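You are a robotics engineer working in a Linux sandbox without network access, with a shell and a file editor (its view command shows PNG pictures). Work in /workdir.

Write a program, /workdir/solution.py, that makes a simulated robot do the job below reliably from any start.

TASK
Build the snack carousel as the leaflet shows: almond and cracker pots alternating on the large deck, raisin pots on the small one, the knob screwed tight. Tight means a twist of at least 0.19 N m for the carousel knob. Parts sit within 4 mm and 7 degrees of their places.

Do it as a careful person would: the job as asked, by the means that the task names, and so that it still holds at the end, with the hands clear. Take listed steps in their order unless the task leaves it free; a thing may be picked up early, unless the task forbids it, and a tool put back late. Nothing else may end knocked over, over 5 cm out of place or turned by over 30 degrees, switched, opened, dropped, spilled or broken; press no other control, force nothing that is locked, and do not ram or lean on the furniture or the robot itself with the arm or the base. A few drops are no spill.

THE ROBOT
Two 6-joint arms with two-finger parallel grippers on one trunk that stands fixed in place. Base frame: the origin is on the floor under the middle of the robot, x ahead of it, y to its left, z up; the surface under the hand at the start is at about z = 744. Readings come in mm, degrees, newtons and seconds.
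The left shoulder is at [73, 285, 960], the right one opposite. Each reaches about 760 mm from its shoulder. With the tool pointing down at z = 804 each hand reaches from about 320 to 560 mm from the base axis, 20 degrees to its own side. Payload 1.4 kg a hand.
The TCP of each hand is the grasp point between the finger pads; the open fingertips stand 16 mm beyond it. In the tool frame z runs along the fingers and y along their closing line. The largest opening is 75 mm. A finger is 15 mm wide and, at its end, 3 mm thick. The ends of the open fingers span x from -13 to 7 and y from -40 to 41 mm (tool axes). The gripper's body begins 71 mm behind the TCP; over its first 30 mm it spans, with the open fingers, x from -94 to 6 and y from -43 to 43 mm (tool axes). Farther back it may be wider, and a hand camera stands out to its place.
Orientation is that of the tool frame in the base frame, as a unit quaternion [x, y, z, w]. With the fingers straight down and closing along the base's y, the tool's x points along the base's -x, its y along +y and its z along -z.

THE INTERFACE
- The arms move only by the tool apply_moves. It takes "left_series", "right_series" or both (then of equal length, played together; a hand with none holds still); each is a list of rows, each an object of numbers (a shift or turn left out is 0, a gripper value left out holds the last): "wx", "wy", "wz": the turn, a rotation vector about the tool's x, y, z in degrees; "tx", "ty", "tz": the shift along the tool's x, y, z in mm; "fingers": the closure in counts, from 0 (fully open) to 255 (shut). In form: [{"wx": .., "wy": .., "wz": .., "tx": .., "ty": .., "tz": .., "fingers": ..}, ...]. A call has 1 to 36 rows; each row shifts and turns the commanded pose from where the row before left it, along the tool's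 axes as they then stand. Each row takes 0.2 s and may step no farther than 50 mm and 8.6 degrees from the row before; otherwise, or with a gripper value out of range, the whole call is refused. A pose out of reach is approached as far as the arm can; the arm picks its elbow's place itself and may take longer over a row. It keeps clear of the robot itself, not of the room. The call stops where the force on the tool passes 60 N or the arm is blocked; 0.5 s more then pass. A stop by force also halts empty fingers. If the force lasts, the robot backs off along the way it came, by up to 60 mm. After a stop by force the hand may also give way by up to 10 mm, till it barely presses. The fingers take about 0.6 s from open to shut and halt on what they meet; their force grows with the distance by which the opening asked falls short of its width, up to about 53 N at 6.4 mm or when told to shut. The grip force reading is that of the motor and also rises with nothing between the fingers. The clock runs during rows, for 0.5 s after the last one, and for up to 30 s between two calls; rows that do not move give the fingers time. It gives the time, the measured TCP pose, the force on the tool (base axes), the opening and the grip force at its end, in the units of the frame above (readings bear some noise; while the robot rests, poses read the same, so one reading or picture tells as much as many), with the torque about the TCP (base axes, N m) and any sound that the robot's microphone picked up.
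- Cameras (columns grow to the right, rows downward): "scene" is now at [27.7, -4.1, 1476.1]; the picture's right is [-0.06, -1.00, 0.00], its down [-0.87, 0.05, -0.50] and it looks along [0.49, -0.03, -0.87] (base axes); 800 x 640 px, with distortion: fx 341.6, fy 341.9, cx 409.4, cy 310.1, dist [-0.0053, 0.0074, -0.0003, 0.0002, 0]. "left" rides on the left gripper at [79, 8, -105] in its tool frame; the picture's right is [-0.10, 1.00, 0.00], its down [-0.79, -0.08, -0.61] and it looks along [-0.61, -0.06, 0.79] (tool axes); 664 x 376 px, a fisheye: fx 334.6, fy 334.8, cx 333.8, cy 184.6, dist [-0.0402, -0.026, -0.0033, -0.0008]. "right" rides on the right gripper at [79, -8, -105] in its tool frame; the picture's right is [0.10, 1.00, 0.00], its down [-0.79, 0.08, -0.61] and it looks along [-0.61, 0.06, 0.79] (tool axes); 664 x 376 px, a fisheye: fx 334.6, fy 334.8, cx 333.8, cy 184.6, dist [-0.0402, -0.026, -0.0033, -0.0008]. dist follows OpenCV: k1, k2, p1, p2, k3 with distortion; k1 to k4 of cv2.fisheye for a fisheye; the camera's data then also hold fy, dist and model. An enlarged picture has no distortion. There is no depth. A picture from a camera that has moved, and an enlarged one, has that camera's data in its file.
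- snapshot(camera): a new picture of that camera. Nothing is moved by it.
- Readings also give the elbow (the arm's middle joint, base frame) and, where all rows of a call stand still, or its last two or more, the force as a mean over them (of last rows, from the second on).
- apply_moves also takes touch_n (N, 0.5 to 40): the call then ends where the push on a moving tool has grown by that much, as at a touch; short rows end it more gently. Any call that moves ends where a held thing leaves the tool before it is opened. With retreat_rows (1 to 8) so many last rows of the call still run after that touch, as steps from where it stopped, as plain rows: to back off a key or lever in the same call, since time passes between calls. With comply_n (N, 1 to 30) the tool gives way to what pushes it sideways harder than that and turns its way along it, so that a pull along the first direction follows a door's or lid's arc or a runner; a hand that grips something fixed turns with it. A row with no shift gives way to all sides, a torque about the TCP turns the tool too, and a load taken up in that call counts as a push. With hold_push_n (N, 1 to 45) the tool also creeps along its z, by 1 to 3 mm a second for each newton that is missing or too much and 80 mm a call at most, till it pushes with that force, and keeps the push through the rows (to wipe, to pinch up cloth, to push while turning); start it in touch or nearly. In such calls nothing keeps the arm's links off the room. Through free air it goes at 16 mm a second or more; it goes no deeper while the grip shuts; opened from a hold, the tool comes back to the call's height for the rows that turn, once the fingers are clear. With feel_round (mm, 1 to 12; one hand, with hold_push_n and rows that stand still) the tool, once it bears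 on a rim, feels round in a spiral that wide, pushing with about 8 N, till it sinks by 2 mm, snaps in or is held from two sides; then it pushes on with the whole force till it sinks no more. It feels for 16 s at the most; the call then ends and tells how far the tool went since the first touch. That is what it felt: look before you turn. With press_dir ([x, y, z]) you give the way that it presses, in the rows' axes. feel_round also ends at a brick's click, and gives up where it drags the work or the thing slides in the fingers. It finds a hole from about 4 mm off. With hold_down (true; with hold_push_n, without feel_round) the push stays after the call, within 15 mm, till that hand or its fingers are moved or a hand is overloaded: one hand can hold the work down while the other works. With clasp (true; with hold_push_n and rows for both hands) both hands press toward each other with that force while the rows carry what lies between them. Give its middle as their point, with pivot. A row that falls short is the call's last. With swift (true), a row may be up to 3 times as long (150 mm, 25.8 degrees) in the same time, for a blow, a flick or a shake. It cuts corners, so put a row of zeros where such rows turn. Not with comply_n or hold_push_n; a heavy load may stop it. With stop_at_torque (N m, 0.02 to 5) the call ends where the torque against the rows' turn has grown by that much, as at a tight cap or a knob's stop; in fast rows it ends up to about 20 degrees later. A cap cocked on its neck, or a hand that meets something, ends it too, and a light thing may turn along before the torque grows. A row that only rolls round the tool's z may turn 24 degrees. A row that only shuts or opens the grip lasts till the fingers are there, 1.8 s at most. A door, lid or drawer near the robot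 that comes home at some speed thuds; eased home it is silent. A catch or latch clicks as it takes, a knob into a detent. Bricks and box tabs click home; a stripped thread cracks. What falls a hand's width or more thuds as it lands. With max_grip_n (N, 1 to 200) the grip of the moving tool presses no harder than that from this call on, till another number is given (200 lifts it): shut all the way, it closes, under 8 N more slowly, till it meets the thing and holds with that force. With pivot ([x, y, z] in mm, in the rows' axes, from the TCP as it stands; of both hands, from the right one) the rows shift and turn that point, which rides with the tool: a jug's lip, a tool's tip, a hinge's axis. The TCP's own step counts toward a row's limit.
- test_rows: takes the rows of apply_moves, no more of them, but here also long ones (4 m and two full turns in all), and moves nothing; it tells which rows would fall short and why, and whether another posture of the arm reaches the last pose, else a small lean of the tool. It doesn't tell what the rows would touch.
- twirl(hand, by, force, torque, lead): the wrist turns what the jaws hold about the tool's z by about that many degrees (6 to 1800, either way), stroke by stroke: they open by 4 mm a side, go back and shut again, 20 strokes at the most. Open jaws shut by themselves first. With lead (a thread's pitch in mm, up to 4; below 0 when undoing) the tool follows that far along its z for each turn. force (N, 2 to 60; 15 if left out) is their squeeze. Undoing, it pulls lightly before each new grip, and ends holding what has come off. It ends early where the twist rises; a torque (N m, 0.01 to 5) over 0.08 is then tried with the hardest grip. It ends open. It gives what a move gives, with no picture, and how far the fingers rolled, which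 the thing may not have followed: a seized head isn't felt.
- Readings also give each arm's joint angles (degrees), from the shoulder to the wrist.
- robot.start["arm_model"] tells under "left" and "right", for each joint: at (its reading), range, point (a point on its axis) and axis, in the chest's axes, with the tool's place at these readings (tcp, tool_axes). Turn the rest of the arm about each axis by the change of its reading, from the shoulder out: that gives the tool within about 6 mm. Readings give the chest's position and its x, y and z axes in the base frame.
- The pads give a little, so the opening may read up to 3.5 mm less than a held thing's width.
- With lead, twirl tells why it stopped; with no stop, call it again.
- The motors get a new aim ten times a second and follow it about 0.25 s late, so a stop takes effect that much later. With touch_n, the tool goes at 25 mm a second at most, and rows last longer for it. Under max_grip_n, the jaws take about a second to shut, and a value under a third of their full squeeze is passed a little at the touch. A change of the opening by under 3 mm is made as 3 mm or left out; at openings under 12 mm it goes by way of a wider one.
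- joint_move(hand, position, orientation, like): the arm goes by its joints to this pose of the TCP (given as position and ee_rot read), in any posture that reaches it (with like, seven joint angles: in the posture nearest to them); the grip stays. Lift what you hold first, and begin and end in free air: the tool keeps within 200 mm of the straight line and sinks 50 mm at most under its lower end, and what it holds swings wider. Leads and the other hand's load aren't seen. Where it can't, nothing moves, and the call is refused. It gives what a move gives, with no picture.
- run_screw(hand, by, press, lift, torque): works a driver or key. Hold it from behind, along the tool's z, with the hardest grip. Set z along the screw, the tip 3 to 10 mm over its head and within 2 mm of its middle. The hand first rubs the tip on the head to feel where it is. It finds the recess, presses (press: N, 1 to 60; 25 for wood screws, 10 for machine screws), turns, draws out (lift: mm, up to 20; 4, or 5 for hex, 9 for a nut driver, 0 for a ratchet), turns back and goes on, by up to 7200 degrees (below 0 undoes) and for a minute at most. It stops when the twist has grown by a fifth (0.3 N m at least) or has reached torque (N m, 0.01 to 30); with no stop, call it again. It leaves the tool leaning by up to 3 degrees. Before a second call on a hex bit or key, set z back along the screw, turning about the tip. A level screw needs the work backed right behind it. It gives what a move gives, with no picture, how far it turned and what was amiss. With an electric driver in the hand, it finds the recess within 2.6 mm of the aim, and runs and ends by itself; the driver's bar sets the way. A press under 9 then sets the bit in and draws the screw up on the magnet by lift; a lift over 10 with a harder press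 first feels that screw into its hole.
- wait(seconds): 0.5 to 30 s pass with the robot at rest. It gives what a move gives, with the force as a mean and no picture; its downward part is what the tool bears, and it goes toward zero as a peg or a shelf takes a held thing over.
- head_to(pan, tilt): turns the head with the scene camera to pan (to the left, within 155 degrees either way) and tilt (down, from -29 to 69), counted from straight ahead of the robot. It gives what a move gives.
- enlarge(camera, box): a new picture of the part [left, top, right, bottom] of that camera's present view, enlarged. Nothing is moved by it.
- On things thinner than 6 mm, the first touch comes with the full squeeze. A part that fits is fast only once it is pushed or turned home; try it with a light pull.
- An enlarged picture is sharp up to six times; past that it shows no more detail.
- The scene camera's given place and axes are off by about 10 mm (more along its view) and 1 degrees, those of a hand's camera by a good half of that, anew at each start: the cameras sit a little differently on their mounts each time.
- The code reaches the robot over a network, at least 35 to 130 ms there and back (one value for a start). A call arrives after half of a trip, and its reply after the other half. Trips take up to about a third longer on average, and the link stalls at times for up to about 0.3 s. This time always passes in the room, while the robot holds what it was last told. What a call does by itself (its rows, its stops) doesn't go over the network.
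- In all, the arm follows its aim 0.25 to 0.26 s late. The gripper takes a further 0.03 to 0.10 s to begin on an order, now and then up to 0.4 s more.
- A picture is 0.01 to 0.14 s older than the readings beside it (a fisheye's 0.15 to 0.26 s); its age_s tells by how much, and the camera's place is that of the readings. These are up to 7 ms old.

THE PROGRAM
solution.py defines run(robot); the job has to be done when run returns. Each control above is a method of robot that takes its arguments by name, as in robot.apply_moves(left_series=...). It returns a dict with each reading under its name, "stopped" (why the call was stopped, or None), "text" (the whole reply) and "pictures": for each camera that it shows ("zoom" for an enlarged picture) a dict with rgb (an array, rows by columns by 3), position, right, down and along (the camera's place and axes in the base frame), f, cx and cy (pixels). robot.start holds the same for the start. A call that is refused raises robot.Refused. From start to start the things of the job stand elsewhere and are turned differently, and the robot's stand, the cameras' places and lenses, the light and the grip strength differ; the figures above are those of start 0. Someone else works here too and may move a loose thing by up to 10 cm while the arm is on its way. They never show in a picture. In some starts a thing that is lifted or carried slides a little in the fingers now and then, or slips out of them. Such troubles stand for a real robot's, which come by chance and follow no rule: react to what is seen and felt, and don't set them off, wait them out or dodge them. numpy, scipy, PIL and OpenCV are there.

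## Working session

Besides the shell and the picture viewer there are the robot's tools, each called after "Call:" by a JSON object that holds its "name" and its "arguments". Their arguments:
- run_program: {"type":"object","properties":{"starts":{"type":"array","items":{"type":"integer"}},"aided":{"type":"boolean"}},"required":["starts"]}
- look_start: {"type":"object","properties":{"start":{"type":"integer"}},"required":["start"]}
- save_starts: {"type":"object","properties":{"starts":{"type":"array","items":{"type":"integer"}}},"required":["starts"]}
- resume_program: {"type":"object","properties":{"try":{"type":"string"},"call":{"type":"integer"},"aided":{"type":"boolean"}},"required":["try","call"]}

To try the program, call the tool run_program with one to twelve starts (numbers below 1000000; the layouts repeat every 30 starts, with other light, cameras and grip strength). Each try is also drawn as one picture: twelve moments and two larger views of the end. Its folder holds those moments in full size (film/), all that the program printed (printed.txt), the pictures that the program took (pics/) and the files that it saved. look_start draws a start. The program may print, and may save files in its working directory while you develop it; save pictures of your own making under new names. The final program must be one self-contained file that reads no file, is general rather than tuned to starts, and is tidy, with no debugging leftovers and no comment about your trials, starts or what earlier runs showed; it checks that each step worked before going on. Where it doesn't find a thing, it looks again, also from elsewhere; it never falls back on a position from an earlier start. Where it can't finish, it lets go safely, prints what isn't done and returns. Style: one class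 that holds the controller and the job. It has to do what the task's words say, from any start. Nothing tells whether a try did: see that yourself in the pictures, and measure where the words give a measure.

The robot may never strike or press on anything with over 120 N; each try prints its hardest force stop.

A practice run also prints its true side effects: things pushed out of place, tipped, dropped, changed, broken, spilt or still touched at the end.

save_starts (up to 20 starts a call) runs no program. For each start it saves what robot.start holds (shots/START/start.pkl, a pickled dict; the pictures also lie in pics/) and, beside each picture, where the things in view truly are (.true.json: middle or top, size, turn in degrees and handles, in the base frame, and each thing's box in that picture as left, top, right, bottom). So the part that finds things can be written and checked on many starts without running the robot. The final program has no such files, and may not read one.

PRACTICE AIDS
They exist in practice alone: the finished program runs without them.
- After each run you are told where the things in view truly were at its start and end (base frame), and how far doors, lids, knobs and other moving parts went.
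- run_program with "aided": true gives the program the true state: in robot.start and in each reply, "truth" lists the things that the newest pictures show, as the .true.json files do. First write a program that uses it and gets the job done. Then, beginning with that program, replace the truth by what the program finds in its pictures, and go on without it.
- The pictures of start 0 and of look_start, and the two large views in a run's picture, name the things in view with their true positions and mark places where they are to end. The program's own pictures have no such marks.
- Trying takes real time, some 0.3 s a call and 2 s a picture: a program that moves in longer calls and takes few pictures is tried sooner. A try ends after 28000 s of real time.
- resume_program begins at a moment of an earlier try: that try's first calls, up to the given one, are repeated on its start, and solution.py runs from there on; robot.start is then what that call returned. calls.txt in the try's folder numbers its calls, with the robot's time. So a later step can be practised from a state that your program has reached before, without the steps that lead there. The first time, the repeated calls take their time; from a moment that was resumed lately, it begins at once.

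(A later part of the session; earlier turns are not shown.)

```bash
cd /workdir && cat src/g_room.py
```

```text
class Furniture:
    """The table's frame (at the foot, x toward the back), with the wall, the leaflet and the parts' board as boxes."""

    LEAFLET, LEAFLET_LEAN = (424, 300), 33
    BOARD_SIZE, PEGS = (210, 390), [(-70, 76, BOARD), (-70, -2, BOARD)]

    def __init__(self, view, foot):
        self.view, self.origin = view, foot.pose[:3, 3]
        rgb = cv2.GaussianBlur((view.rgb / view.white).astype(np.float32), (0, 0), 1.5)
        rgb[view.blocked > 0] = np.nan
        paper, warmth = rgb.min(2), (rgb[..., 0] - rgb[..., 2]) / (rgb.sum(2) + 0.1)
        turn, back = self.line(paper, 0, np.arange(85, 220), np.arange(-170, 170, 4))
        (width, height), ys, margin = self.LEAFLET, np.arange(-120, 120), -back - np.arange(2, 12)
        right, left = (self.rises(paper, turn + 90, ys + end * width / 2, margin) for end in (-1, 1))
        leaflet = self.frame(turn) @ frame(spin([0, 1, 0], self.LEAFLET_LEAN), [back, ys[np.argmax(right - left)], 0])
        turn, self.wall = self.line(warmth, 90, np.arange(-700, -560), np.arange(-190, 280, 4))
        turn, fronts = turn - 90, np.arange(-175, -225, -1)
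        steps = norm(self.rises(rgb, turn, fronts, np.arange(-400, 400, 4)))
        self.front = fronts[np.argmax(steps > 0.5 * steps.max())] + 3
        self.pose = self.frame(turn)
        self.table = self.pose @ frame(pos=[self.front + 890, 0, -400]), np.array([900, 900, 400])
        self.board = self.find_board(turn, np.array([*self.BOARD_SIZE, 2 * BOARD]) * foot.scale / 2)
        self.pegs = [(self.board[0] @ frame(pos=np.multiply(peg, foot.scale)), np.array([4, 4, 8])) for peg in self.PEGS]
        self.boxes = [(leaflet @ frame(pos=[40, 0, height / 2]), np.array([40, width / 2, height / 2])),
                      (self.pose @ frame(pos=[0, self.wall - 200, 0]), np.array([900, 200, 900])),
                      (self.pose @ frame(pos=[520, 0, 0]), np.array([200, 900, 900]))]

    def frame(self, turn):
        return frame(spin(UP, turn), self.origin)

    def sheet(self, image, turn, xs, ys, height=0):
        """The picture's values on a grid that is turned about the foot."""
        points = np.stack(np.broadcast_arrays(xs[:, None], ys, height), -1)
        return sample(image, self.view.project(carry(self.frame(turn), points)))

    def rises(self, image, turn, xs, ys):
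        return np.nansum(self.sheet(image, turn, xs + 3, ys) - self.sheet(image, turn, xs - 3, ys), 1)

    def line(self, image, turn, xs, ys):
        """Turn and place of the line across which the picture's values rise most."""
        turns = turn + np.arange(-16, 16, 0.5)
        rises = np.array([self.rises(image, turn, xs, ys) for turn in turns])
        return turns[rises.max(1).argmax()], xs[rises.max(0).argmax()]

    def find_board(self, table_turn, half):
        xs, ys = np.arange(-260, 260, 2), np.arange(-640, -20, 2)
        border = np.zeros(half[:2].round().astype(int) + 1)
        border[[0, -1]], border[:, [0, -1]] = 1, -1
        grain, best = cv2.GaussianBlur(self.view.grain, (0, 0), 2), []
        for turn in table_turn + np.arange(-12, 12, 0.5):
            normal = self.view.project(self.origin + spin(UP, turn)[:, 0]) - self.view.project(self.origin)
            crosswise = self.sheet(grain, turn, xs, ys, half[2]) @ doubled(unit(normal))
            match = cv2.filter2D(crosswise, -1, border, borderType=cv2.BORDER_CONSTANT)
            best.append((match.max(), turn, xs[match.max(1).argmax()], ys[match.max(0).argmax()]))
        _, turn, x, y = max(best)
        return self.frame(turn) @ frame(pos=[x, y, 0]), half

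    def chance(self, points):
        """How readily a part is believed to be at these points: not off the table, less so by the leaflet."""
        over = carry(inverse(self.pose), points)[..., 0] > self.front - 60
        gaps = np.array([box_distance(box, points) for box in self.boxes])
        return (over & (gaps.min(0) > -3)) * np.clip(gaps[0] / 60, 0.5, 1)

    def level(self, point):
        return TABLE + self.board[1][2] * (box_distance(self.board, point * [1, 1, 0] + TABLE * UP) < 0)


SURE = 0.87
LEAD_IN = 4.3  # How far the knob goes onto the stud before its thread begins.
ORDER = ["bearing", "large deck", *["pot"] * 6, "long spacer", "small deck", *["pot"] * 3, "short spacer", "collar", "knob"]
COUNTS = {"large deck": 1, "small deck": 1, "raisin pot": 3, "cracker pot": 3, "almond pot": 3,
          "bearing": 1, "long spacer": 1, "short spacer": 1, "knob": 1, "collar": 1}


class Trouble(Exception):
    """A step did not work."""


class Scene:
    """What is known of the table: the parts, the furniture, and the filter that ties them to arms and cameras."""

    def __init__(self, view):
        self.head = view.carrier = Head(view.pose)
        finder = Finder([view], [], lambda points: np.abs(points[..., 1]) < 300)
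        self.stack, self.pots = list(finder.find(models_of("foot", np.arange(0.86, 1.18, 0.02), [TABLE]), 1, 0.55, 0.45)), []
        if not self.stack:
            raise Trouble("the foot is not in sight")
        self.foot, self.last_seen = self.stack[0], {}
        self.estimate, self.furniture = Estimate(self.foot.scale), Furniture(view, self.foot)
        finder.chance = self.furniture.chance
        self.loose = [deck for kind in DECKS for deck in finder.find(models_of(kind, [self.scale], self.levels[1:]), 1, 0.65, 0.5)]
        self.restart([], [view])
        for kind in POTS[::-1]:
            for pot in finder.find(models_of(kind, [self.scale], self.levels, True), 3, 0.88, 0.88):
                sight = pot.top - view.eye
                pot.pose = shifted(pot.pose, sight * (self.furniture.level(pot.middle) - pot.lowest) / sight[2])
                self.loose.append(pot)
                self.estimate.enter(pot, [40, 40, 3, 4, 4, 0])
        self.observe(view)

    @property
    def scale(self):
        return self.estimate.scale

    @property
    def levels(self):
        return TABLE + np.array([0, BOARD * self.scale])

    @property
    def carousel(self):
        return [*self.stack, *self.pots]

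    @property
    def parts(self):
        return [*self.stack, *self.pots, *self.loose]

    def enter(self, part, shift):
        """Takes a loose part into the filter; one that stands flat on table or board is held to that."""
        spread = np.array([shift, shift, 3, 4, 4, 4], float)
        if part.tilt < 5:
            part.pose = turn_about(part.on_axis(part.drums[0, 3]), aligning(part.axis, UP)) @ part.pose
            spread[3:] = 0, 0, 5 * (part.kind in DECKS)
            miss = min(self.levels - part.lowest, key=abs)
            if abs(miss) < 3.5:
                part.pose, spread[2] = shifted(part.pose, miss * UP), 0.1
        self.estimate.enter(part, spread)

    def drop(self, part):
        next(group for group in (self.loose, self.pots, self.stack) if part in group).remove(part)
        self.estimate.forget(part)
        self.last_seen[part.kind] = part.middle

    def restart(self, arms, views):
        """Goes through the views afresh, beginning from what is now believed."""
        self.estimate.enter(self.estimate, [4])
        self.estimate.enter(self.head, Head.SPREAD)
        for arm in arms:
            self.estimate.enter(arm, Arm.SPREAD)
        for part in self.parts:
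            self.enter(part, 40)
        return [self.observe(view, reaches=(5, 3, 2, 2)) for view in views]

    def observe(self, view, carried=(), **options):
        if view.carrier is not self.head:
            self.estimate.loosen(view.carrier, Arm.WANDER)
        return self.estimate.observe(view, self.parts, [*self.parts, *carried], **options)

    def missing(self):
        return {kind: lack for kind, count in COUNTS.items() if (lack := count - sum(part.kind == kind for part in self.parts))}

    def lost(self, view, parts):
        """Those of these parts that the view should show but does not."""
        found = [(part, Edges.of(view, part, 3, self.parts)) for part in parts]
        return [part for part, edges in found if edges.share_in_view > 0.7 and edges.trust.sum() > 15 and support([edges]) < 0.25]

    def follow_carousel(self, view):
        """Finds the carousel anew in a view from overhead, if it is not where it was."""
        def fit():
            return support([Edges.of(view, part, 3, self.parts) for part in self.carousel])

        for shift in 10, 50, 50:
            if fit() < 0.4:
                self.estimate.loosen_together(self.carousel, shift, shift / 3)
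                self.estimate.observe(view, self.carousel, self.parts, (5, 3, 2, 2), search=True)

    def perches(self):
        """The radius and the heights of each floor of the carousel that a stray part may lie on."""
        decks = [part for part in self.stack if part.kind in DECKS]
        return [(deck.radius, deck.pose[2, 3] + deck.drums[2, 2:4]) for deck in decks] or [
            (self.foot.radius, TABLE + self.foot.drums[:1, 3])]

    def search_post(self, finder):
        """Looks whether the part that belongs on the post next, and was lost by it, has ended up at its seat."""
        kind = self.next_kind
        if kind in self.missing() and kind in self.last_seen and norm((self.last_seen[kind] - self.foot.top)[:2]) < 20:
            seat = self.next_seat(kind)
            moves = frame(spin(UP, AROUND[:16])) if kind in DECKS else frame(pos=-UP * np.arange(9 if kind == "knob" else 1)[:, None])
            fits = [fit_part(seat.at(seat.pose @ move), finder.views, [1, 1, 1, 1, 1, 5], (3, 2), self.parts) for move in moves]
            ratings = [finder.rate(part, finder.views)[0] for part in fits]
            print('  on post', kind, max(ratings))  #D
            if max(ratings) > 0.72:
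                self.stack.append(part := fits[np.argmax(ratings)])
                self.estimate.enter(part, [0.5, 0.5, 0.5, 0.5, 0.5, 2 * (kind in DECKS)])
                finder.known.append(part)

    def search(self, views):
        """Looks for the missing parts in these views, of which the first is from overhead. Gives the doubtful finds."""
        for view in views:
            view.pose = view.carrier.camera(view)[0]
            match_white(view, views[0])
        finder, ratings, foot = Finder(views, self.parts, None), {}, self.foot
        self.search_post(finder)
        for least, kind in itertools.product((SURE, 0.72, 0.6), COUNTS):
            floors = [(self.furniture.chance, self.furniture.level, [], self.levels)]
            if kind in self.last_seen and norm((self.last_seen[kind] - foot.top)[:2]) < 170:
                floors += [(lambda points, reach=radius + 25: norm((points - foot.top)[..., :2]) < reach, None, self.stack, levels)
                           for radius, levels in self.perches()]
            for finder.chance, finder.level, finder.bases, levels in floors:
                if kind in self.missing():
                    found = finder.find(models_of(kind, [self.scale], levels), self.missing()[kind], SURE, least)
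                    self.loose += found
                    ratings |= found
        for part in ratings:
            self.enter(part, 2)
        return [part for part, rating in ratings.items() if rating < SURE]

    def stops(self, kind):
        """Poses, upright and lying, in which a part can be set down at a few free and handy spots."""
        model, furniture = Part(kind, np.eye(4), self.scale), self.furniture
        reach = max(model.radius, model.height / 2)
        points = level_grid(TABLE + 15, 10).reshape(-1, 3)
        x, y, _ = carry(inverse(furniture.pose), points).T
        flat = np.abs(box_distance((furniture.board[0], furniture.board[1] + 500 * UP), points)) > reach + 8
        gaps = np.min([*(part.distance(points) for part in self.loose), *(box_distance(box, points) - 30 for box in furniture.boxes),
                       *(2 * box_distance(peg, points) - reach for peg in furniture.pegs),
                       2 * (norm(points - self.foot.pose[:3, 3]) - self.sweep) - reach], 0) - reach
        side = y > 200 if kind in DECKS else y < 60
        merit = np.where(flat & side & (gaps > 15) & (x > furniture.front + reach + 18), np.minimum(gaps, 50), -np.inf)
        stops = []
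        for handy in ([440, 300],) if kind in DECKS else ([440, -270], [340, -200], [350, 0]):
            best = np.argmax(merit - norm(points[:, :2] - handy) / 4)
            if np.isfinite(merit[best]):
                lying = range(0, 360, 45) if model.height > model.radius and not stops else ()
                for rot in np.eye(3), *(spin(UP, turn) @ spin([0, 1, 0], 90) for turn in lying):
                    stop = Part.around(kind, points[best], rot[:, 2], self.scale)
                    stops.append(stop.at(shifted(stop.pose, (furniture.level(points[best]) - stop.lowest) * UP)))
                merit[norm(points - points[best]) < 50] = -np.inf
        return stops

    @property
    def sweep(self):
        """How far from the post the table has to be clear for the large deck."""
        return DRUMS["large deck"][0, 4] * self.scale + 14

    def in_the_sweep(self):
        return [part for part in self.loose if part.kind not in DECKS
                and norm((np.vstack(list(part.rims())) - self.foot.top)[:, :2]).min() < self.sweep]

    @property
    def next_kind(self):
        """What the leaflet has next; None once all parts are on."""
        return [*ORDER, None][len(self.carousel) - 1]

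    def next_seat(self, kind):
        """Where the next part on the post belongs; for the knob, where its thread begins."""
        foot, below = self.foot, self.stack[-1]
        top = foot.top - LEAD_IN * UP if kind == "knob" else foot.on_axis(foot.drums[0, 3]) if below is foot else below.top
        return Part(kind, frame(pos=[*foot.pose[:2, 3], top[2]]), self.scale)

    @property
    def knob_gap(self):
        """How far the knob on the stud is above the post's shoulder."""
        return self.stack[-1].pose[2, 3] - self.foot.on_axis(self.foot.drums[1, 3])[2]

    def riders(self, deck):
        """A deck and the pots on it."""
        return [deck, *(pot for pot in self.pots if (pot.kind == "raisin pot") == (deck.kind == "small deck"))]

    def free_rings(self, deck):
        return [ring for ring in range(len(deck.drums) - 2)
                if all(norm(pot.middle - self.ring_seat(deck, ring).middle) > 25 for pot in self.pots)]

    def ring_seat(self, deck, ring):
        """Where the pot in one of a deck's rings belongs."""
        x, y, z = deck.drums[2 + ring, :3]
        return Part(POTS[2 if deck.kind == "small deck" else ring % 2], frame(pos=carry(deck.pose, [x, y, z])), self.scale)
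```

```bash
cd /workdir && sed -n 1,350p src/w_job.py
```

```text
# --------------------------------------------------------------------- job

PARKED = np.array([-15, -38, 92, 80, 90, 0.0])
BIAS_LIMITS = np.array([0.5, 0.8, 0.8, 3, 1.5, 1.5])
# Where to try a hole, outward and to the side, in steps. A part that lands on a rim slides outward by itself.
PECKS = np.array([(-0.4, 0), (-0.4, 0), (-1.5, 0), (-0.6, 1), (-0.6, -1), (1, 0), (-2, 1), (-2, -1)])
GRIP_FORCES = {"large deck": 45, "small deck": 40, "bearing": 30, "knob": 40}
PITCH = 1.5
TIGHT = 0.19  # N m
TWIST_DOUBT = 0.14  # By how many N m the joints' friction may overstate a twist.
HOLD_DOWN = 22  # Newtons on the knob that keep the foot from turning along.


def wrapped(degrees, period=360):
    return (degrees + period / 2) % period - period / 2


@contextlib.contextmanager
def attempting(step):
    try:
        yield
    except Trouble as trouble:
        print(f"Trouble ({step}): {trouble}")


def bearing_of(vector):
    return np.degrees(np.arctan2(vector[..., 1], vector[..., 0]))


class CarouselBuilder:
    """Holds the robot's controller and builds the carousel with it."""

    def __init__(self, robot):
        self.robot = robot
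        self.left, self.right = self.arms = [Arm(side, robot.start) for side in ("left", "right")]
        self.scene = None
        self.random = np.random.default_rng(0)

    # ---- moving

    def call(self, control, **arguments):
        try:
            reply = getattr(self.robot, control)(**arguments)
        except self.robot.Refused as refusal:
            raise Trouble(refusal) from refusal
        for arm in self.arms:
            if arm.side + "_position" in reply:
                arm.read(reply)
        return reply

    def play(self, arm, commands, opening=None, **options):
        """Runs a row for each commanded pose, or several where it lies too far from the last."""
        poses = [pose for a, b in zip([arm.command, *commands], commands) for pose in line_of_poses(a, b, 49, 8.5)]
        for first in range(0, len(poses), 36):
            some = poses[first:first + 36]
            steps = difference(np.linalg.solve([arm.command, *some[:-1]], some), np.eye(4)).round(4).tolist()
            rows = [dict(zip(("tx", "ty", "tz", "wx", "wy", "wz"), step)) for step in steps]
            if opening is not None:
                rows[0]["fingers"] = round(255 * (1 - min(opening, 75) / 75))
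            reply = self.call("apply_moves", **{arm.side + "_series": rows}, **options)
            arm.command, arm.drift = some[-1], arm.drift + 1
            if stopped := reply["stopped"] or next((reply[key] for key in reply if "out of reach" in key), None):
                self.anchor(arm, arm.reading)
                raise Trouble(stopped)

    def anchor(self, arm, command):
        """Names the commanded pose outright: after a stop or very many rows it is only roughly known."""
        arm.command, arm.drift = command, np.inf
        with contextlib.suppress(Trouble):
            self.call("joint_move", hand=arm.side, position=command[:3, 3].tolist(), like=np.insert(arm.angles, 2, 0).tolist(),
                      orientation=Rotation.from_matrix(command[:3, :3]).as_quat().tolist())
            arm.drift = 0

    def steer(self, arm, tools, touching=False, press=0, **options):
        """Takes the tool through these poses. In free air, half of what it misses by is made up in the next move."""
        commands, expected = arm.commands(tools, press)
        self.play(arm, commands, **options)
        if not touching:
            arm.bias = np.clip(arm.bias + 0.5 * (expected - arm.angles), -BIAS_LIMITS, BIAS_LIMITS)
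        self.robot.misses.append((touching, len(tools), *difference(arm.tool, tools[-1]), *(arm.angles - expected), len(self.robot.log) - 1, arm.load))  #D

    def glide(self, arm, tool, step=10, **options):
        start = arm.tool
        self.steer(arm, paced(np.array([start, *line_of_poses(start, tool, step, 5)]), step, 5), **options)

    def settle(self, arm, tool, tolerance, rounds=4):
        for _ in range(rounds):
            if norm((arm.tool - tool)[:3, 3] * [1, 1, 0.6]) < tolerance:
                break
            self.steer(arm, [tool])

    def set_fingers(self, arm, opening, rows=3, **options):
        self.play(arm, [arm.command] * rows, opening, **options)

    def room(self, arm=None):
        """What this arm has to avoid. While parts are missing, anything may stand anywhere on the table."""
        scene, holder = self.scene, self.holder
        unknown = [(frame(pos=[500, 0, TABLE]), np.array([900, 900, 70]))] if scene.missing() and not holder else []
        if arm is None:
            return Room(scene.parts, scene.furniture, unknown)
        other = self.other(arm)
        (middles,), radii = arm_balls(other, other.joints[None], hand_balls(other, other.width))
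        return Room(scene.parts + ([other.carried] if other.held else []), scene.furniture, unknown, (middles, radii))

    def other(self, arm):
        return self.left if arm is self.right else self.right

    @property
    def holder(self):
        return next((arm for arm in self.arms if arm.held), None)

    def balls(self, arm, opening=None):
        balls = hand_balls(arm, arm.width if opening is None else opening)
        return np.vstack([balls, load_balls(arm.held)]) if arm.held else balls

    def travel(self, arm, joints, opening=None, margin=0):
        path = route(arm, self.room(arm), self.balls(arm, opening) + [0, 0, 0, margin], joints)
        if path is None:
            raise Trouble("there is no clear way for the arm")
        if arm.drift > 40:
            self.anchor(arm, arm.command)
        self.steer(arm, paced(arm.chain(path)[0], 20 if arm.held else 40, 7.3), opening=opening)

    def staging(self, arm, tool, direction, least, opening=None):
        """The nearest pose along this direction at which the hand is well clear of everything."""
        tools = shifted(tool, np.arange(least, least + 100, 10)[:, None] * direction)
        joints, leeway = arm.solve(tools)
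        clearance = self.room().clearance(arm, joints, self.balls(arm, opening))
        return tools[np.argmax(np.minimum(clearance, 14) - 100 * np.cumsum(leeway < -1))]

    def come_to(self, arm, tool, direction, least, opening=None):
        self.travel(arm, arm.solve(self.staging(arm, tool, direction, least, opening)[None])[0][0], opening)

    def park(self, but=None):
        for arm in self.arms:
            if arm is not but and norm(arm.joints - PARKED) > 12:
                self.travel(arm, PARKED)

    def clear_view(self):
        self.glide(self.left, frame(spin([0, 1, 0], 180), [230, 330, 990]), 30)
        for arm in self.right, self.left:
            self.steer(arm, paced(arm.chain(np.linspace(arm.joints, PARKED, 40))[0], 40, 7.3))

    # ---- looking

    def overhead_view(self):
        wide = View(self.robot.start["pictures"]["scene"])
        size = (wide.focal[0] * np.array([0.68, 0.544])).astype(int)
        corners = [np.clip(wide.middle + wide.focal * [x, y] - size / 2, 0, wide.size - size).astype(int)
                   for x, y in ((-0.62, 0.05), (0, 0.04), (0.62, 0.05))]
        return overhead([self.call("enlarge", camera="scene", box=np.r_[corner, corner + size].tolist())["pictures"]["zoom"]
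                         for corner in corners])

    def hand_view(self, arm, zoom_at=None):
        self.call("wait", seconds=0.5)
        if zoom_at is None:
            picture = self.call("snapshot", camera=arm.side)["pictures"][arm.side]
        else:
            wide = View(self.robot.start["pictures"][arm.side])
            corner = np.clip(wide.project(zoom_at, arm.tool @ arm.lens) - 150, [60, 0], wide.size - [360, 300]).astype(int)
            picture = self.call("enlarge", camera=arm.side, box=np.r_[corner, corner + 300].tolist())["pictures"]["zoom"]
        view = View(picture, arm)
        view.pose = arm.camera(view)[0]
        view.block_fingers()
        view.n = len(self.robot.log) - 1  #D
        return view

    def tour(self, arm, points, count, leans=(-25, 40), margin=0):
        """Views of these points from the hand's camera in different postures."""
        self.park(but=arm)
        pattern, views = View(self.robot.start["pictures"][arm.side], arm), []
        pattern.opening = 75
        pattern.block_fingers()
        for joints in outlooks(arm, self.room(arm), pattern, points, count, leans, self.random):
            with contextlib.suppress(Trouble):
                self.travel(arm, joints, 75, margin)
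                views.append(self.hand_view(arm))
        return views

    def side_of_table(self, arm):
        """Points all over the part of the table that this arm works on."""
        ys = slice(-580, 61, 40) if arm is self.right else slice(0, 581, 40)
        return carry(self.scene.furniture.pose, np.mgrid[-180:181:40, ys, 25:26].reshape(3, -1).T)

    def survey(self, pan, tilt):
        """Finds the parts, their size and each arm's errors, from pictures taken in many postures."""
        self.call("head_to", pan=pan, tilt=tilt)
        self.clear_view()
        views = [self.overhead_view()]
        scene = self.scene = Scene(views[0])
        post = np.array([scene.foot.on_axis(height) for height in range(0, 200, 20)])
        for arm, count in (self.left, 4), (self.right, 8):
            own = self.tour(arm, self.side_of_table(arm), count, margin=20) + self.tour(arm, post, 3, (35, 55), 20)
            arm.mount = fit_mount(own, arm.mount)[0]
            scene.estimate.enter(arm, Arm.SPREAD)
            for view in own:
                view.block_fingers()
            for _ in range(2):
                views += [view for view in sorted(own, key=lambda view: abs(view.angles[5]))
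                          if view not in views and scene.observe(view, reaches=(5, 3, 2, 2), search=True)]
            print('calib', len(own), len(views), scene.scale)  #D
        views[0].pose = scene.head.pose
        scene.furniture = Furniture(views[0], scene.foot)
        for pot in [part for part in scene.loose if part.kind in POTS]:
            scene.drop(pot)
        scene.last_seen.clear()
        for part in scene.search(views):
            scene.drop(part)
        scene.restart(self.arms, views)
        self.hunt(views)

    def hunt(self, views):
        """Searches for the missing parts: round where they were last seen, then everywhere, then at doubtful finds."""
        scene = self.scene
        for reach, count in (120, 4), (999, 7), (60, 3):
            for arm in self.arms:
                kinds = [kind for kind in scene.missing() if (kind in DECKS) == (arm is self.left)]
                places = np.reshape([scene.last_seen[kind] for kind in kinds if kind in scene.last_seen], (-1, 3))
                points = level_grid(TABLE + 25, 30).reshape(-1, 3)
                points = points[cdist(points[:, :2], places[:, :2]).min(1, initial=999) < reach]
                if kinds:
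                    points = points if reach < 999 and len(points) else self.side_of_table(arm)
                    views += [view for view in self.tour(arm, points, count + len(places)) if scene.observe(view, search=True)]
            doubtful = scene.search(views) if scene.missing() else []
            if not scene.missing() and (reach < 999 or not doubtful):
                return
            for part in doubtful if count > 3 else ():
                scene.drop(part)

    def head_view(self):
        """Takes a view from overhead and corrects the scene by it."""
        scene, view = self.scene, self.overhead_view()
        view.carrier, view.pose = scene.head, scene.head.pose
        scene.follow_carousel(view)
        scene.observe(view)
        return view

    def look_again(self):
        """Checks where everything is, and searches for what is not there."""
        view = self.head_view()
        for part in self.scene.lost(view, self.scene.loose):
            self.scene.drop(part)
        self.hunt([view])

    def look(self, arm):
        """Takes a view from an empty hand, and forgets the loose parts that it shows to be gone."""
        view = self.hand_view(arm)
        if self.scene.observe(view, search=True):
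            for part in self.scene.lost(view, self.scene.loose):
                print('   lost', part.kind, part.middle)  #D
                self.scene.drop(part)
        return view

    def confirm(self, arm, part, seat):
        """Checks, if need be from several sides, that a part that was let go sits at its seat."""
        scene, views = self.scene, [self.look(arm)]
        for bar in 0.6, 0.45:
            found = [Edges.of(view, part, 3, scene.parts) for view in views]
            off = norm(part.pose[:3, 3] - seat().pose[:3, 3])
            print('   sits %.2f off %.1f tilt %.1f' % (support(found), off, part.tilt))  #D
            if support(found) > bar and off < 4 and part.tilt < 6:
                return
            if len(views) == 1:
                scene.estimate.loosen(part, [1, 1, 1, 2, 2, 4])
                points = np.vstack(list(part.rims()))
                views += [view for view in self.tour(arm, points, 3, (0, 45)) if scene.observe(view, search=True)]
        scene.drop(part)
        raise Trouble(f"the {part.kind} does not sit at its place")

    def watch(self, arm):
        """Views of what this arm holds, from the other hand's camera."""
        watcher, part, views = self.other(arm), arm.carried, []
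        room = self.room(watcher)
        middles, radii = room.balls
        for joints in vantages(watcher, room, part, arm.tool[:3, 1], 1 if part.kind in POTS else 2):
            with contextlib.suppress(Trouble):
                self.travel(watcher, joints, 75, 10)
            if norm(watcher.joints - joints) < 15:
                views.append(view := self.hand_view(watcher, part.middle - 25 * UP))
                nearer = norm(middles - view.eye) < norm(part.middle - view.eye)
                view.block_balls(middles[nearer], radii[nearer] + 2)
        self.park(but=arm)
        return views

    def check_hold(self, arm, watched):
        """Measures where the held part is against the others; if watched, also with the other hand's camera."""
        scene, estimate = self.scene, self.scene.estimate
        own = self.hand_view(arm, arm.carried.middle if watched and arm.held.kind in (*WASHERS, "knob") else None)
        views = [*(self.watch(arm) if watched else []), own]
        if not any([scene.observe(view, [arm.carried], search=True) for view in views]) and watched:
            raise Trouble("the carousel is not where it was")
        for view in views:
            view.pose, view.slopes = view.carrier.camera(view)
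        part = find_slide(arm.carried, arm.tool, views, scene.parts)
        modes = np.diag([1.5, 0.4, 1.5, 0.8, 3, 0.8]) @ np.kron(np.eye(2), arm.tool[:3, :3].T)
        estimate.enter_held(part, own, np.vstack([modes, np.r_[0, 0, 0, 4 * part.axis]]))
        seen = [estimate.observe(view, [part], scene.parts, (5, 3, 2, 2), search=True) for view in views]
        self.robot.held(self, views, part, arm, seen)  #D
        estimate.forget(part)
        if any(seen):
            arm.held = part.at(inverse(arm.tool) @ part.pose)

    # ---- handling

    def take(self, arm, part, grip):
        scene, opening = self.scene, opening_for(part, 6)
        self.park(but=arm)
        self.come_to(arm, part.pose @ grip, way_out(part.pose @ grip), 40, opening)
        scene.estimate.loosen(part, [2, 2, 0, 0, 0, 0])
        missing = scene.missing()
        edges = Edges.of(self.look(arm), part, 3, scene.parts)
        if part in scene.loose and edges.share_in_view > 0.3 and support([edges]) < 0.42:
            scene.drop(part)
        if scene.missing() != missing:
            raise Trouble("something is not where it was")
        tool = part.pose @ grip
        self.glide(arm, shifted(tool, 22 * way_out(tool)))
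        self.glide(arm, tool, 6)
        self.settle(arm, tool, 1.2, 2)
        self.set_fingers(arm, 0, 7, max_grip_n=GRIP_FORCES.get(part.kind, 22))
        print('  closed %.1f/%.1f' % (arm.width, part.girth), difference(arm.tool, tool)[:3])  #D
        scene.drop(part)
        if not arm.spans(part):
            raise Trouble(f"the fingers missed the {part.kind}")
        held = part.at(inverse(arm.tool) @ part.pose)
        pinch = held.on_axis(grip[2, 3])
        arm.held = held.at(shifted(turn_about(pinch, aligning(held.axis, held.axis * [1, 0, 1])) @ held.pose, pinch * [0, -1, 0]))
        self.glide(arm, self.staging(arm, arm.tool, UP, 22))

    def hover(self, arm, base, goal, entry):
        """Brings the held part over its goal and measures both anew. Gives the tool's pose for the goal, and
        how far short of that it has to let go."""
        goal_on_base = inverse(base.pose) @ goal.pose
        for _ in range(3):
            held = arm.held
            costs, short = setting_costs(arm, self.room(), goal, inverse(held.pose)[None], entry)
            if np.isinf(costs.min()):
                raise Trouble(f"the {goal.kind} cannot be set there as it is held")
            relative = goal_on_base @ frame(spin(UP, AROUND[costs.argmin()]))
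            tool = base.pose @ relative @ inverse(held.pose)
            self.come_to(arm, tool, UP, entry + 20)
            self.glide(arm, shifted(tool, (entry + 18) * UP))
            self.check_hold(arm, base is not goal)
            if angle_between(held.axis, arm.held.axis) < 8:
                break
        return base.pose @ relative @ inverse(arm.held.pose), short.flat[costs.argmin()]

    def let_go(self, arm, direction):
        arm.held = None
        self.steer(arm, [arm.tool] * 4, touching=True)
```

```bash
cd /workdir && sed -n 350,700p src/w_job.py
```

```text
        self.steer(arm, [arm.tool] * 4, touching=True)
        self.set_fingers(arm, arm.width + 11)
        self.glide(arm, self.staging(arm, arm.tool, direction, 30))

    def set_down(self, arm, stop):
        tool, _ = self.hover(arm, stop, stop, 0)
        self.glide(arm, shifted(tool, -UP), 4, touching=True)
        self.scene.loose.append(stop)
        self.scene.enter(stop, 3)
        self.let_go(arm, way_out(tool))
        self.look(arm)
        if stop not in self.scene.loose:
            raise Trouble(f"the {stop.kind} did not stay where it was set down")

    def put_away(self, arm):
        """Sets the held part down wherever that is easiest."""
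        stops, room = self.scene.stops(arm.held.kind), self.room()
        costs = [taking_costs(arm, room, stop, inverse(arm.held.pose)[None]).min() + stop.tilt / 20 for stop in stops]
        if not np.isfinite(costs).any():
            raise Trouble(f"there is no place to set the {arm.held.kind} down")
        self.set_down(arm, stops[np.argmin(costs)])

    def move_aside(self, parts):
        """Sets one of these parts down at a free spot: the first one that can be taken."""
        for part in parts:
            stops = self.scene.stops(part.kind)
            if way := stops and Planner(self.arms, self.room(), stops).best([part]):
                self.take(*way[:3])
                return self.set_down(way[0], way[3])
        raise Trouble("what is in the way cannot be moved")

    def fetch(self, seat, entry):
        """Gets a part into a hand so that it can go to this seat. Gives the arm."""
        scene = self.scene

        def plan(parts, without=()):
            room = Room([part for part in scene.parts if part not in without], scene.furniture)
            return Planner(self.arms, room, scene.stops(seat.kind), seat, entry).best(parts)

        for _ in range(7):
            parts = [part for part in scene.loose if part.kind == seat.kind]
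            parts = [part for part in parts if part in scene.in_the_sweep()] or parts
            if not parts:
                raise Trouble(f"no {seat.kind} is in sight")
            if way := plan(parts):
                arm, part, grip, target = way
                self.take(arm, part, grip)
                if target is seat:
                    return arm
                self.set_down(arm, target)
                continue
            others = [other for other in scene.loose if other not in parts and other.kind not in DECKS]
            others = sorted(others, key=lambda other: min(other.distance(part.middle) for part in parts))[:4]
            if not plan(parts, others):
                break
            self.move_aside(sorted(others, key=lambda other: not plan(parts, [other])))
        raise Trouble(f"no grip on the {seat.kind} suits its seat")

    def peck(self, arm, rim, offset, touching=False):
        """Lowers the held part toward a rim and past it. Gives where it has got to, counted from the rim."""
        above = shifted(rim, offset + 4 * UP)
        self.glide(arm, above, 4, touching=touching)
        if not touching:
            self.settle(arm, above, 1.0)
        self.glide(arm, shifted(rim, offset - 9 * UP), 3, touching=True)
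        print('   peck', offset[:2], (arm.tool - rim)[:3] @ arm.held.pose[:, 3])  #D
        return (arm.tool - rim)[:3] @ arm.held.pose[:, 3]

    def insert(self, arm, rim, enough, pecks, touching=False):
        """Lowers the held part at least so far past a rim, and tries beside it when it lands on the rim.
        Gives the tool's pose at the rim's height where it went in, or None."""
        outward = unit((rim[:3, 3] - arm.kinematics.base) * [1, 1, 0])
        for offset in pecks @ [outward, np.cross(UP, outward)]:
            miss = self.peck(arm, rim, offset, touching)
            if miss[2] < -enough:
                return shifted(rim, miss * [1, 1, 0])
        return None

    def feel_in(self, arm):
        self.steer(arm, [arm.tool], touching=True)
        try:
            self.play(arm, [arm.command] * 3, hold_push_n=5, feel_round=2.5, press_dir=(-arm.tool[2, :3]).tolist())
        finally:
            self.anchor(arm, arm.reading)

    def slide_down(self, arm, shoulder, height):
        """Takes the held part from the stud over the post's shoulder, and on until the tool is at this height."""
        if self.insert(arm, shoulder, 3.5, PECKS, touching=True) is None:
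            with contextlib.suppress(Trouble):
                self.feel_in(arm)
            print('   felt', (arm.tool - shoulder)[:3, 3])  #D
            if arm.tool[2, 3] > shoulder[2, 3] - 4:
                raise Trouble(f"the {arm.held.kind} did not go over the post")
        end, way = frame(shoulder[:3, :3], [*arm.tool[:2, 3], height]), arm.tool[2, 3] - height
        for rest in np.linspace(way, 0, 2 + int(abs(way) / 25))[1:]:
            self.glide(arm, shifted(end, rest * UP), 7, touching=True)
            print('   slide', (arm.tool - shifted(end, rest * UP))[:3, 3], arm.force)  #D
            if arm.tool[2, 3] > height + rest + 15:
                break

    # ---- the steps

    def thread(self, kind):
        """Puts a part on the post."""
        scene, foot = self.scene, self.scene.foot
        while kind == "large deck" and not self.holder and scene.in_the_sweep():
            self.move_aside(scene.in_the_sweep())
        seat = scene.next_seat(kind)
        entry, stud = foot.top[2] - seat.pose[2, 3], foot.height - foot.drums[1, 3]
        arm = self.holder or self.fetch(seat, entry)
        tool, short = self.hover(arm, foot, scene.next_seat(kind), entry)
        rim = self.insert(arm, shifted(tool, entry * UP), 3.5, 2 * PECKS)
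        scene.estimate.loosen_together(scene.carousel, 0.5, 0)
        if rim is None:
            raise Trouble(f"the {kind} did not go over the stud")
        self.slide_down(arm, shifted(rim, -stud * UP), tool[2, 3] + short)
        part = scene.next_seat(kind)
        part.pose[:3, :3] = spin(UP, bearing_of(arm.carried.pose[:3, 0]))
        on_foot = inverse(foot.pose) @ part.pose
        scene.stack.append(part)
        scene.estimate.enter(part, [0.3, 0.3, 0.4, 0.2, 0.2, 6 * (kind in DECKS)])
        scene.estimate.loosen_together(scene.carousel, 0.7, 0)
        self.let_go(arm, UP)
        self.confirm(arm, part, lambda: part.at(foot.pose @ on_foot))

    def ring_angles(self, deck):
        """For each of a deck's rings, how far round it is from the handiest place."""
        handy = bearing_of(self.right.kinematics.base - deck.middle)
        return wrapped(bearing_of(deck.drums[2:, :3] @ deck.pose[:3, :3].T) - handy)

    def turn_deck(self, arm, deck, degrees):
        """Turns a deck by the held pot that stands in one of its rings, as far as the arm can."""
        scene, start = self.scene, arm.tool
        riders, pot, shares = scene.riders(deck), arm.carried.middle, np.linspace(-0.3, 1, 9)
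        paths, costs = [np.tile(start, (len(shares), 1, 1))], np.zeros(len(shares))
        for angle in np.linspace(0, degrees, 2 + int(abs(degrees) / 5))[1:]:
            motion = turn_about(deck.middle, spin(UP, angle))
            tools = motion @ turn_about(pot, spin(UP, (shares - 1) * angle)) @ start
            room = Room([part.at(motion @ part.pose) if part in riders else part for part in scene.parts], scene.furniture)
            strains = np.maximum(costs, strain(arm, room, hand_balls(arm, arm.width + 10), tools, shifted(tools, 30 * UP)))
            if strains.min() > 6:
                break
            paths, costs = [*paths, tools], strains
        if len(paths) > 1:
            self.steer(arm, paced(np.array(paths)[:, costs.argmin()], 6, 6), touching=True)
            turned = bearing_of(arm.carried.middle - deck.middle) - bearing_of(pot - deck.middle)
            for part in riders:
                part.pose = turn_about(deck.middle, spin(UP, turned)) @ part.pose
            print('   turn %.0f of %.0f share %.1f' % (wrapped(turned), degrees, shares[costs.argmin()]), (arm.tool - paths[-1][costs.argmin()])[:3, 3])  #D

    def place_pot(self):
        """Puts a pot into the handiest free ring of the top deck, and turns the deck on for the next one."""
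        scene, deck = self.scene, self.scene.stack[-1]
        ring = min(scene.free_rings(deck), key=lambda ring: abs(self.ring_angles(deck)[ring]))
        entry = deck.drums[2, 3] - deck.drums[2, 2]
        arm = self.holder or self.fetch(scene.ring_seat(deck, ring), entry)
        scene.estimate.loosen_together(scene.riders(deck), 0, 2)
        tool, _ = self.hover(arm, deck, scene.ring_seat(deck, ring), entry)
        if self.insert(arm, shifted(tool, entry * UP), 0.6 * entry, 2 * PECKS[:5]) is None:
            raise Trouble("the pot did not go into its ring")
        angles, others = self.ring_angles(deck), [other for other in scene.free_rings(deck) if other != ring]
        if others:
            self.turn_deck(arm, deck, -min(angles[others], key=abs) * 0.8)
        elif deck.kind == "small deck":
            self.turn_deck(arm, deck, wrapped(self.ring_angles(scene.stack[2])[1] - angles[0], 120))
        pot = scene.ring_seat(deck, ring)
        scene.pots.append(pot)
        scene.estimate.enter(pot, [1, 1, 1, 2, 2, 0])
        scene.estimate.loosen_together(scene.carousel, 0.5, 0)
        scene.estimate.loosen_together(scene.riders(deck), 0, 4)
        self.let_go(arm, UP)
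        self.confirm(arm, pot, lambda: scene.ring_seat(deck, ring))

    def turned(self, tool, degrees):
        """The tool's pose turned clockwise about the post."""
        return turn_about(self.scene.foot.top, spin(-UP, degrees)) @ tool

    def twist(self, arm, tool, degrees, pace, **options):
        self.steer(arm, paced(self.turned(tool, np.linspace(0, degrees, 2 + int(abs(degrees) / 2))), 10, pace), **options)

    def start_knob(self):
        """Sets the knob on the stud and gives it a first turn."""
        scene, foot = self.scene, self.scene.foot
        arm = self.holder or self.fetch(scene.next_seat("knob"), LEAD_IN)
        rim = shifted(self.hover(arm, foot, scene.next_seat("knob"), LEAD_IN)[0], LEAD_IN * UP)
        beside_the_hole = self.peck(arm, rim, 5.5 * rim[:3, 1])
        if self.insert(arm, rim, 0.6 * LEAD_IN - beside_the_hole[2], 1.5 * PECKS) is None:
            raise Trouble("the knob did not go onto the stud")
        knob, start = arm.carried, arm.tool
        grip, degrees = longest_stroke(arm, self.room(), knob, inverse(arm.held.pose)[None])
        back = wrapped(turn_of((knob.pose @ grip @ inverse(start))[:3, :3])[2])
        print('   first', back, degrees)  #D
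        if degrees > 0:
            self.twist(arm, shifted(start, -3 * UP), -back, 6, touching=True)
            self.twist(arm, shifted(knob.pose @ grip, -6 * UP), degrees, 6, touching=True)
        print('   sank', arm.carried.top - knob.top, arm.torque, arm.force)  #D
        knob.pose = frame(pos=[*foot.top[:2], arm.carried.pose[2, 3]])
        scene.stack.append(knob)
        scene.estimate.enter(knob, [0.5, 0.5, 1.5, 2, 2, 0])
        scene.estimate.loosen_together(scene.carousel, 3, 0)
        self.let_go(arm, UP)

    def find_knob(self, arm):
        """Measures anew where the knob is on the post; turning it may shift the whole carousel."""
        scene, knob, view = self.scene, self.scene.stack[-1], self.hand_view(arm)
        for shift in 0.7, 8:
            scene.estimate.loosen(knob, [0, 0, shift / 2, 0.2, 0.2, 0])
            scene.estimate.loosen_together(scene.carousel, shift, 0)
            before = knob.top  #D
            if scene.estimate.observe(view, scene.stack[-3:], scene.parts, search=True):
                print('   knob', view.n, '%.2f' % support([Edges.of(view, knob, 3, scene.parts)]), knob.top - before, 'gap %.1f' % scene.knob_gap)  #D
                return
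        scene.drop(knob)
        raise Trouble("the knob is not on the post")

    def wrench(self, arm, tool):
        """Turns the gripped knob on little by little. Gives how far, and the twist that it then holds against."""
        self.steer(arm, [tool] * 8, touching=True, press=HOLD_DOWN)
        twists = [0, 0]
        for degrees in range(2, 17, 2):
            self.steer(arm, [self.turned(tool, degrees)], touching=True, press=HOLD_DOWN)
            twists.append(arm.torque[2])
            if np.mean(twists[-3:]) > 2 * TIGHT + TWIST_DOUBT:
                break
        print('      wrench', np.array(twists[2:]) * 100, difference(arm.tool, self.turned(tool, degrees)))  #D
        return degrees, np.mean(twists[-3:]) - TWIST_DOUBT

    def stroke(self, arm, tool, degrees):
        """Grips the knob, turns it until it resists, and lets go. Gives how far it turned, and whether it is tight."""
        knob, twist = self.scene.stack[-1], 0
        press, pace = (HOLD_DOWN, 4) if self.scene.knob_gap < 5 else (6, 7)
        self.set_fingers(arm, 0, 5, max_grip_n=50)
        if not arm.spans(knob):
            raise Trouble("the fingers missed the knob")
        self.steer(arm, [tool] * (1 + press // 3), touching=True, press=press)
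        try:
            self.twist(arm, tool, degrees, pace, touching=True, press=press, stop_at_torque=0.18 + press / 150)
        except Trouble:
            degrees = -turn_of((arm.tool @ inverse(tool))[:3, :3])[2]
            more, twist = self.wrench(arm, self.turned(tool, degrees))
            degrees += more
        print('   stroke gap %.1f turned %.0f' % (self.scene.knob_gap, degrees), difference(arm.tool, self.turned(tool, degrees)), (arm.torque * 100), arm.force)  #D
        self.steer(arm, [self.turned(tool, degrees)] * int(1 - arm.load / 0.3), touching=True)
        self.set_fingers(arm, opening_for(knob, 9))
        knob.pose = shifted(knob.pose, -degrees / 360 * PITCH * UP)
        return degrees, twist > TIGHT

    def tighten_knob(self):
        scene, knob = self.scene, self.scene.stack[-1]
        room = Room([part for part in scene.parts if part is not knob], scene.furniture)
        grips = np.array([grip_on(knob, lean, *HOLDS["knob"][0][:2]) for lean in range(-70, 31, 5)])
        arm, (grip, degrees) = max(((arm, longest_stroke(arm, room, knob, grips)) for arm in self.arms), key=lambda way: way[1][1])
        print('   strokes', arm.side, degrees, angle_between(grip[:3, 2], -UP))  #D

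        def tool(turned):
            return frame(spin(UP, -turned), knob.pose[:3, 3]) @ grip

        self.park(but=arm)
        self.come_to(arm, tool(degrees), way_out(tool(degrees)), 25, opening_for(knob, 9))
        self.find_knob(arm)
        self.glide(arm, tool(degrees), 6)
        turned, tight = degrees, False
        for count in range(int(3600 / degrees)):
            if count % 3 == 0:
                self.find_knob(arm)
            self.twist(arm, tool(turned), -turned, 7.3)
            if count % 3 != 2:
                self.find_knob(arm)
            self.settle(arm, tool(0), 1.0, 1)
            turned, tight = self.stroke(arm, tool(0), degrees)
            if tight:
                break
        self.find_knob(arm)
        self.glide(arm, self.staging(arm, arm.tool, way_out(arm.tool), 25))
        if not tight or scene.knob_gap > 6:
            raise Trouble("the knob jams above its seat" if tight else "the knob does not get tight")

    # ---- the whole job

    def next_step(self):
        """Adds the next part to the carousel. Tells whether the carousel is finished with that."""
        kind = self.scene.next_kind
        if kind == "pot":
            self.place_pot()
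        elif kind == "knob":
            self.start_knob()
        elif kind:
            self.thread(kind)
        else:
            self.tighten_knob()
        return not kind

    def withdraw(self, keep_hold=False):
        """After a mishap: sets down what is held, unless it is to be kept, and gets the empty hands clear."""
        for arm in self.arms:
            if arm.held and not arm.spans(arm.held):
                self.scene.last_seen[arm.held.kind] = arm.tool[:3, 3]
                arm.held, arm.load = None, 0
            if norm(arm.joints - PARKED) > 12:
                if not arm.held:
                    self.set_fingers(arm, arm.width + 11)
                self.glide(arm, self.staging(arm, arm.tool, UP, 20))
        self.park(but=self.holder)
        if self.holder and not keep_hold:
            self.put_away(self.holder)
            self.park()

    def report(self, finished):
        """Prints what is not done."""
        scene = self.scene
        undone = [f"put on the {kind}" for kind in ORDER[len(scene.carousel) - 1 if scene else 0:]]
        if finished:
            self.park()
            undone = [f"check the {part.kind}, which is not seen at its place" for part in scene.lost(self.head_view(), scene.pots)]
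        else:
            undone.append("screw the knob tight")
        print("Not done: " + ", ".join(undone) if undone else "The carousel is built and its knob is tight.")

    def build(self):
        for pan, tilt in (0, 57), (4, 52), (-4, 61):
            with attempting("finding the parts"):
                self.survey(pan, tilt)
                break
        finished, failures = False, 0
        while self.scene and not finished and failures < 8:
            print('STEP', self.scene.next_kind, failures, 'call', len(self.robot.log) - 1, 't', self.robot.t); self.robot.keep(self)  #D
            failures += 1
            with attempting(self.scene.next_kind or "tightening"):
                if failures > 1 or self.scene.missing():
                    self.withdraw(keep_hold=failures % 2 == 0)
                    if not self.holder:
                        self.look_again()
                finished, failures = self.next_step(), 0
        for _ in range(0 if finished or not self.scene else 3):
            with attempting("letting go"):
                self.withdraw()
        with attempting("the last look"):
            self.report(finished)
```

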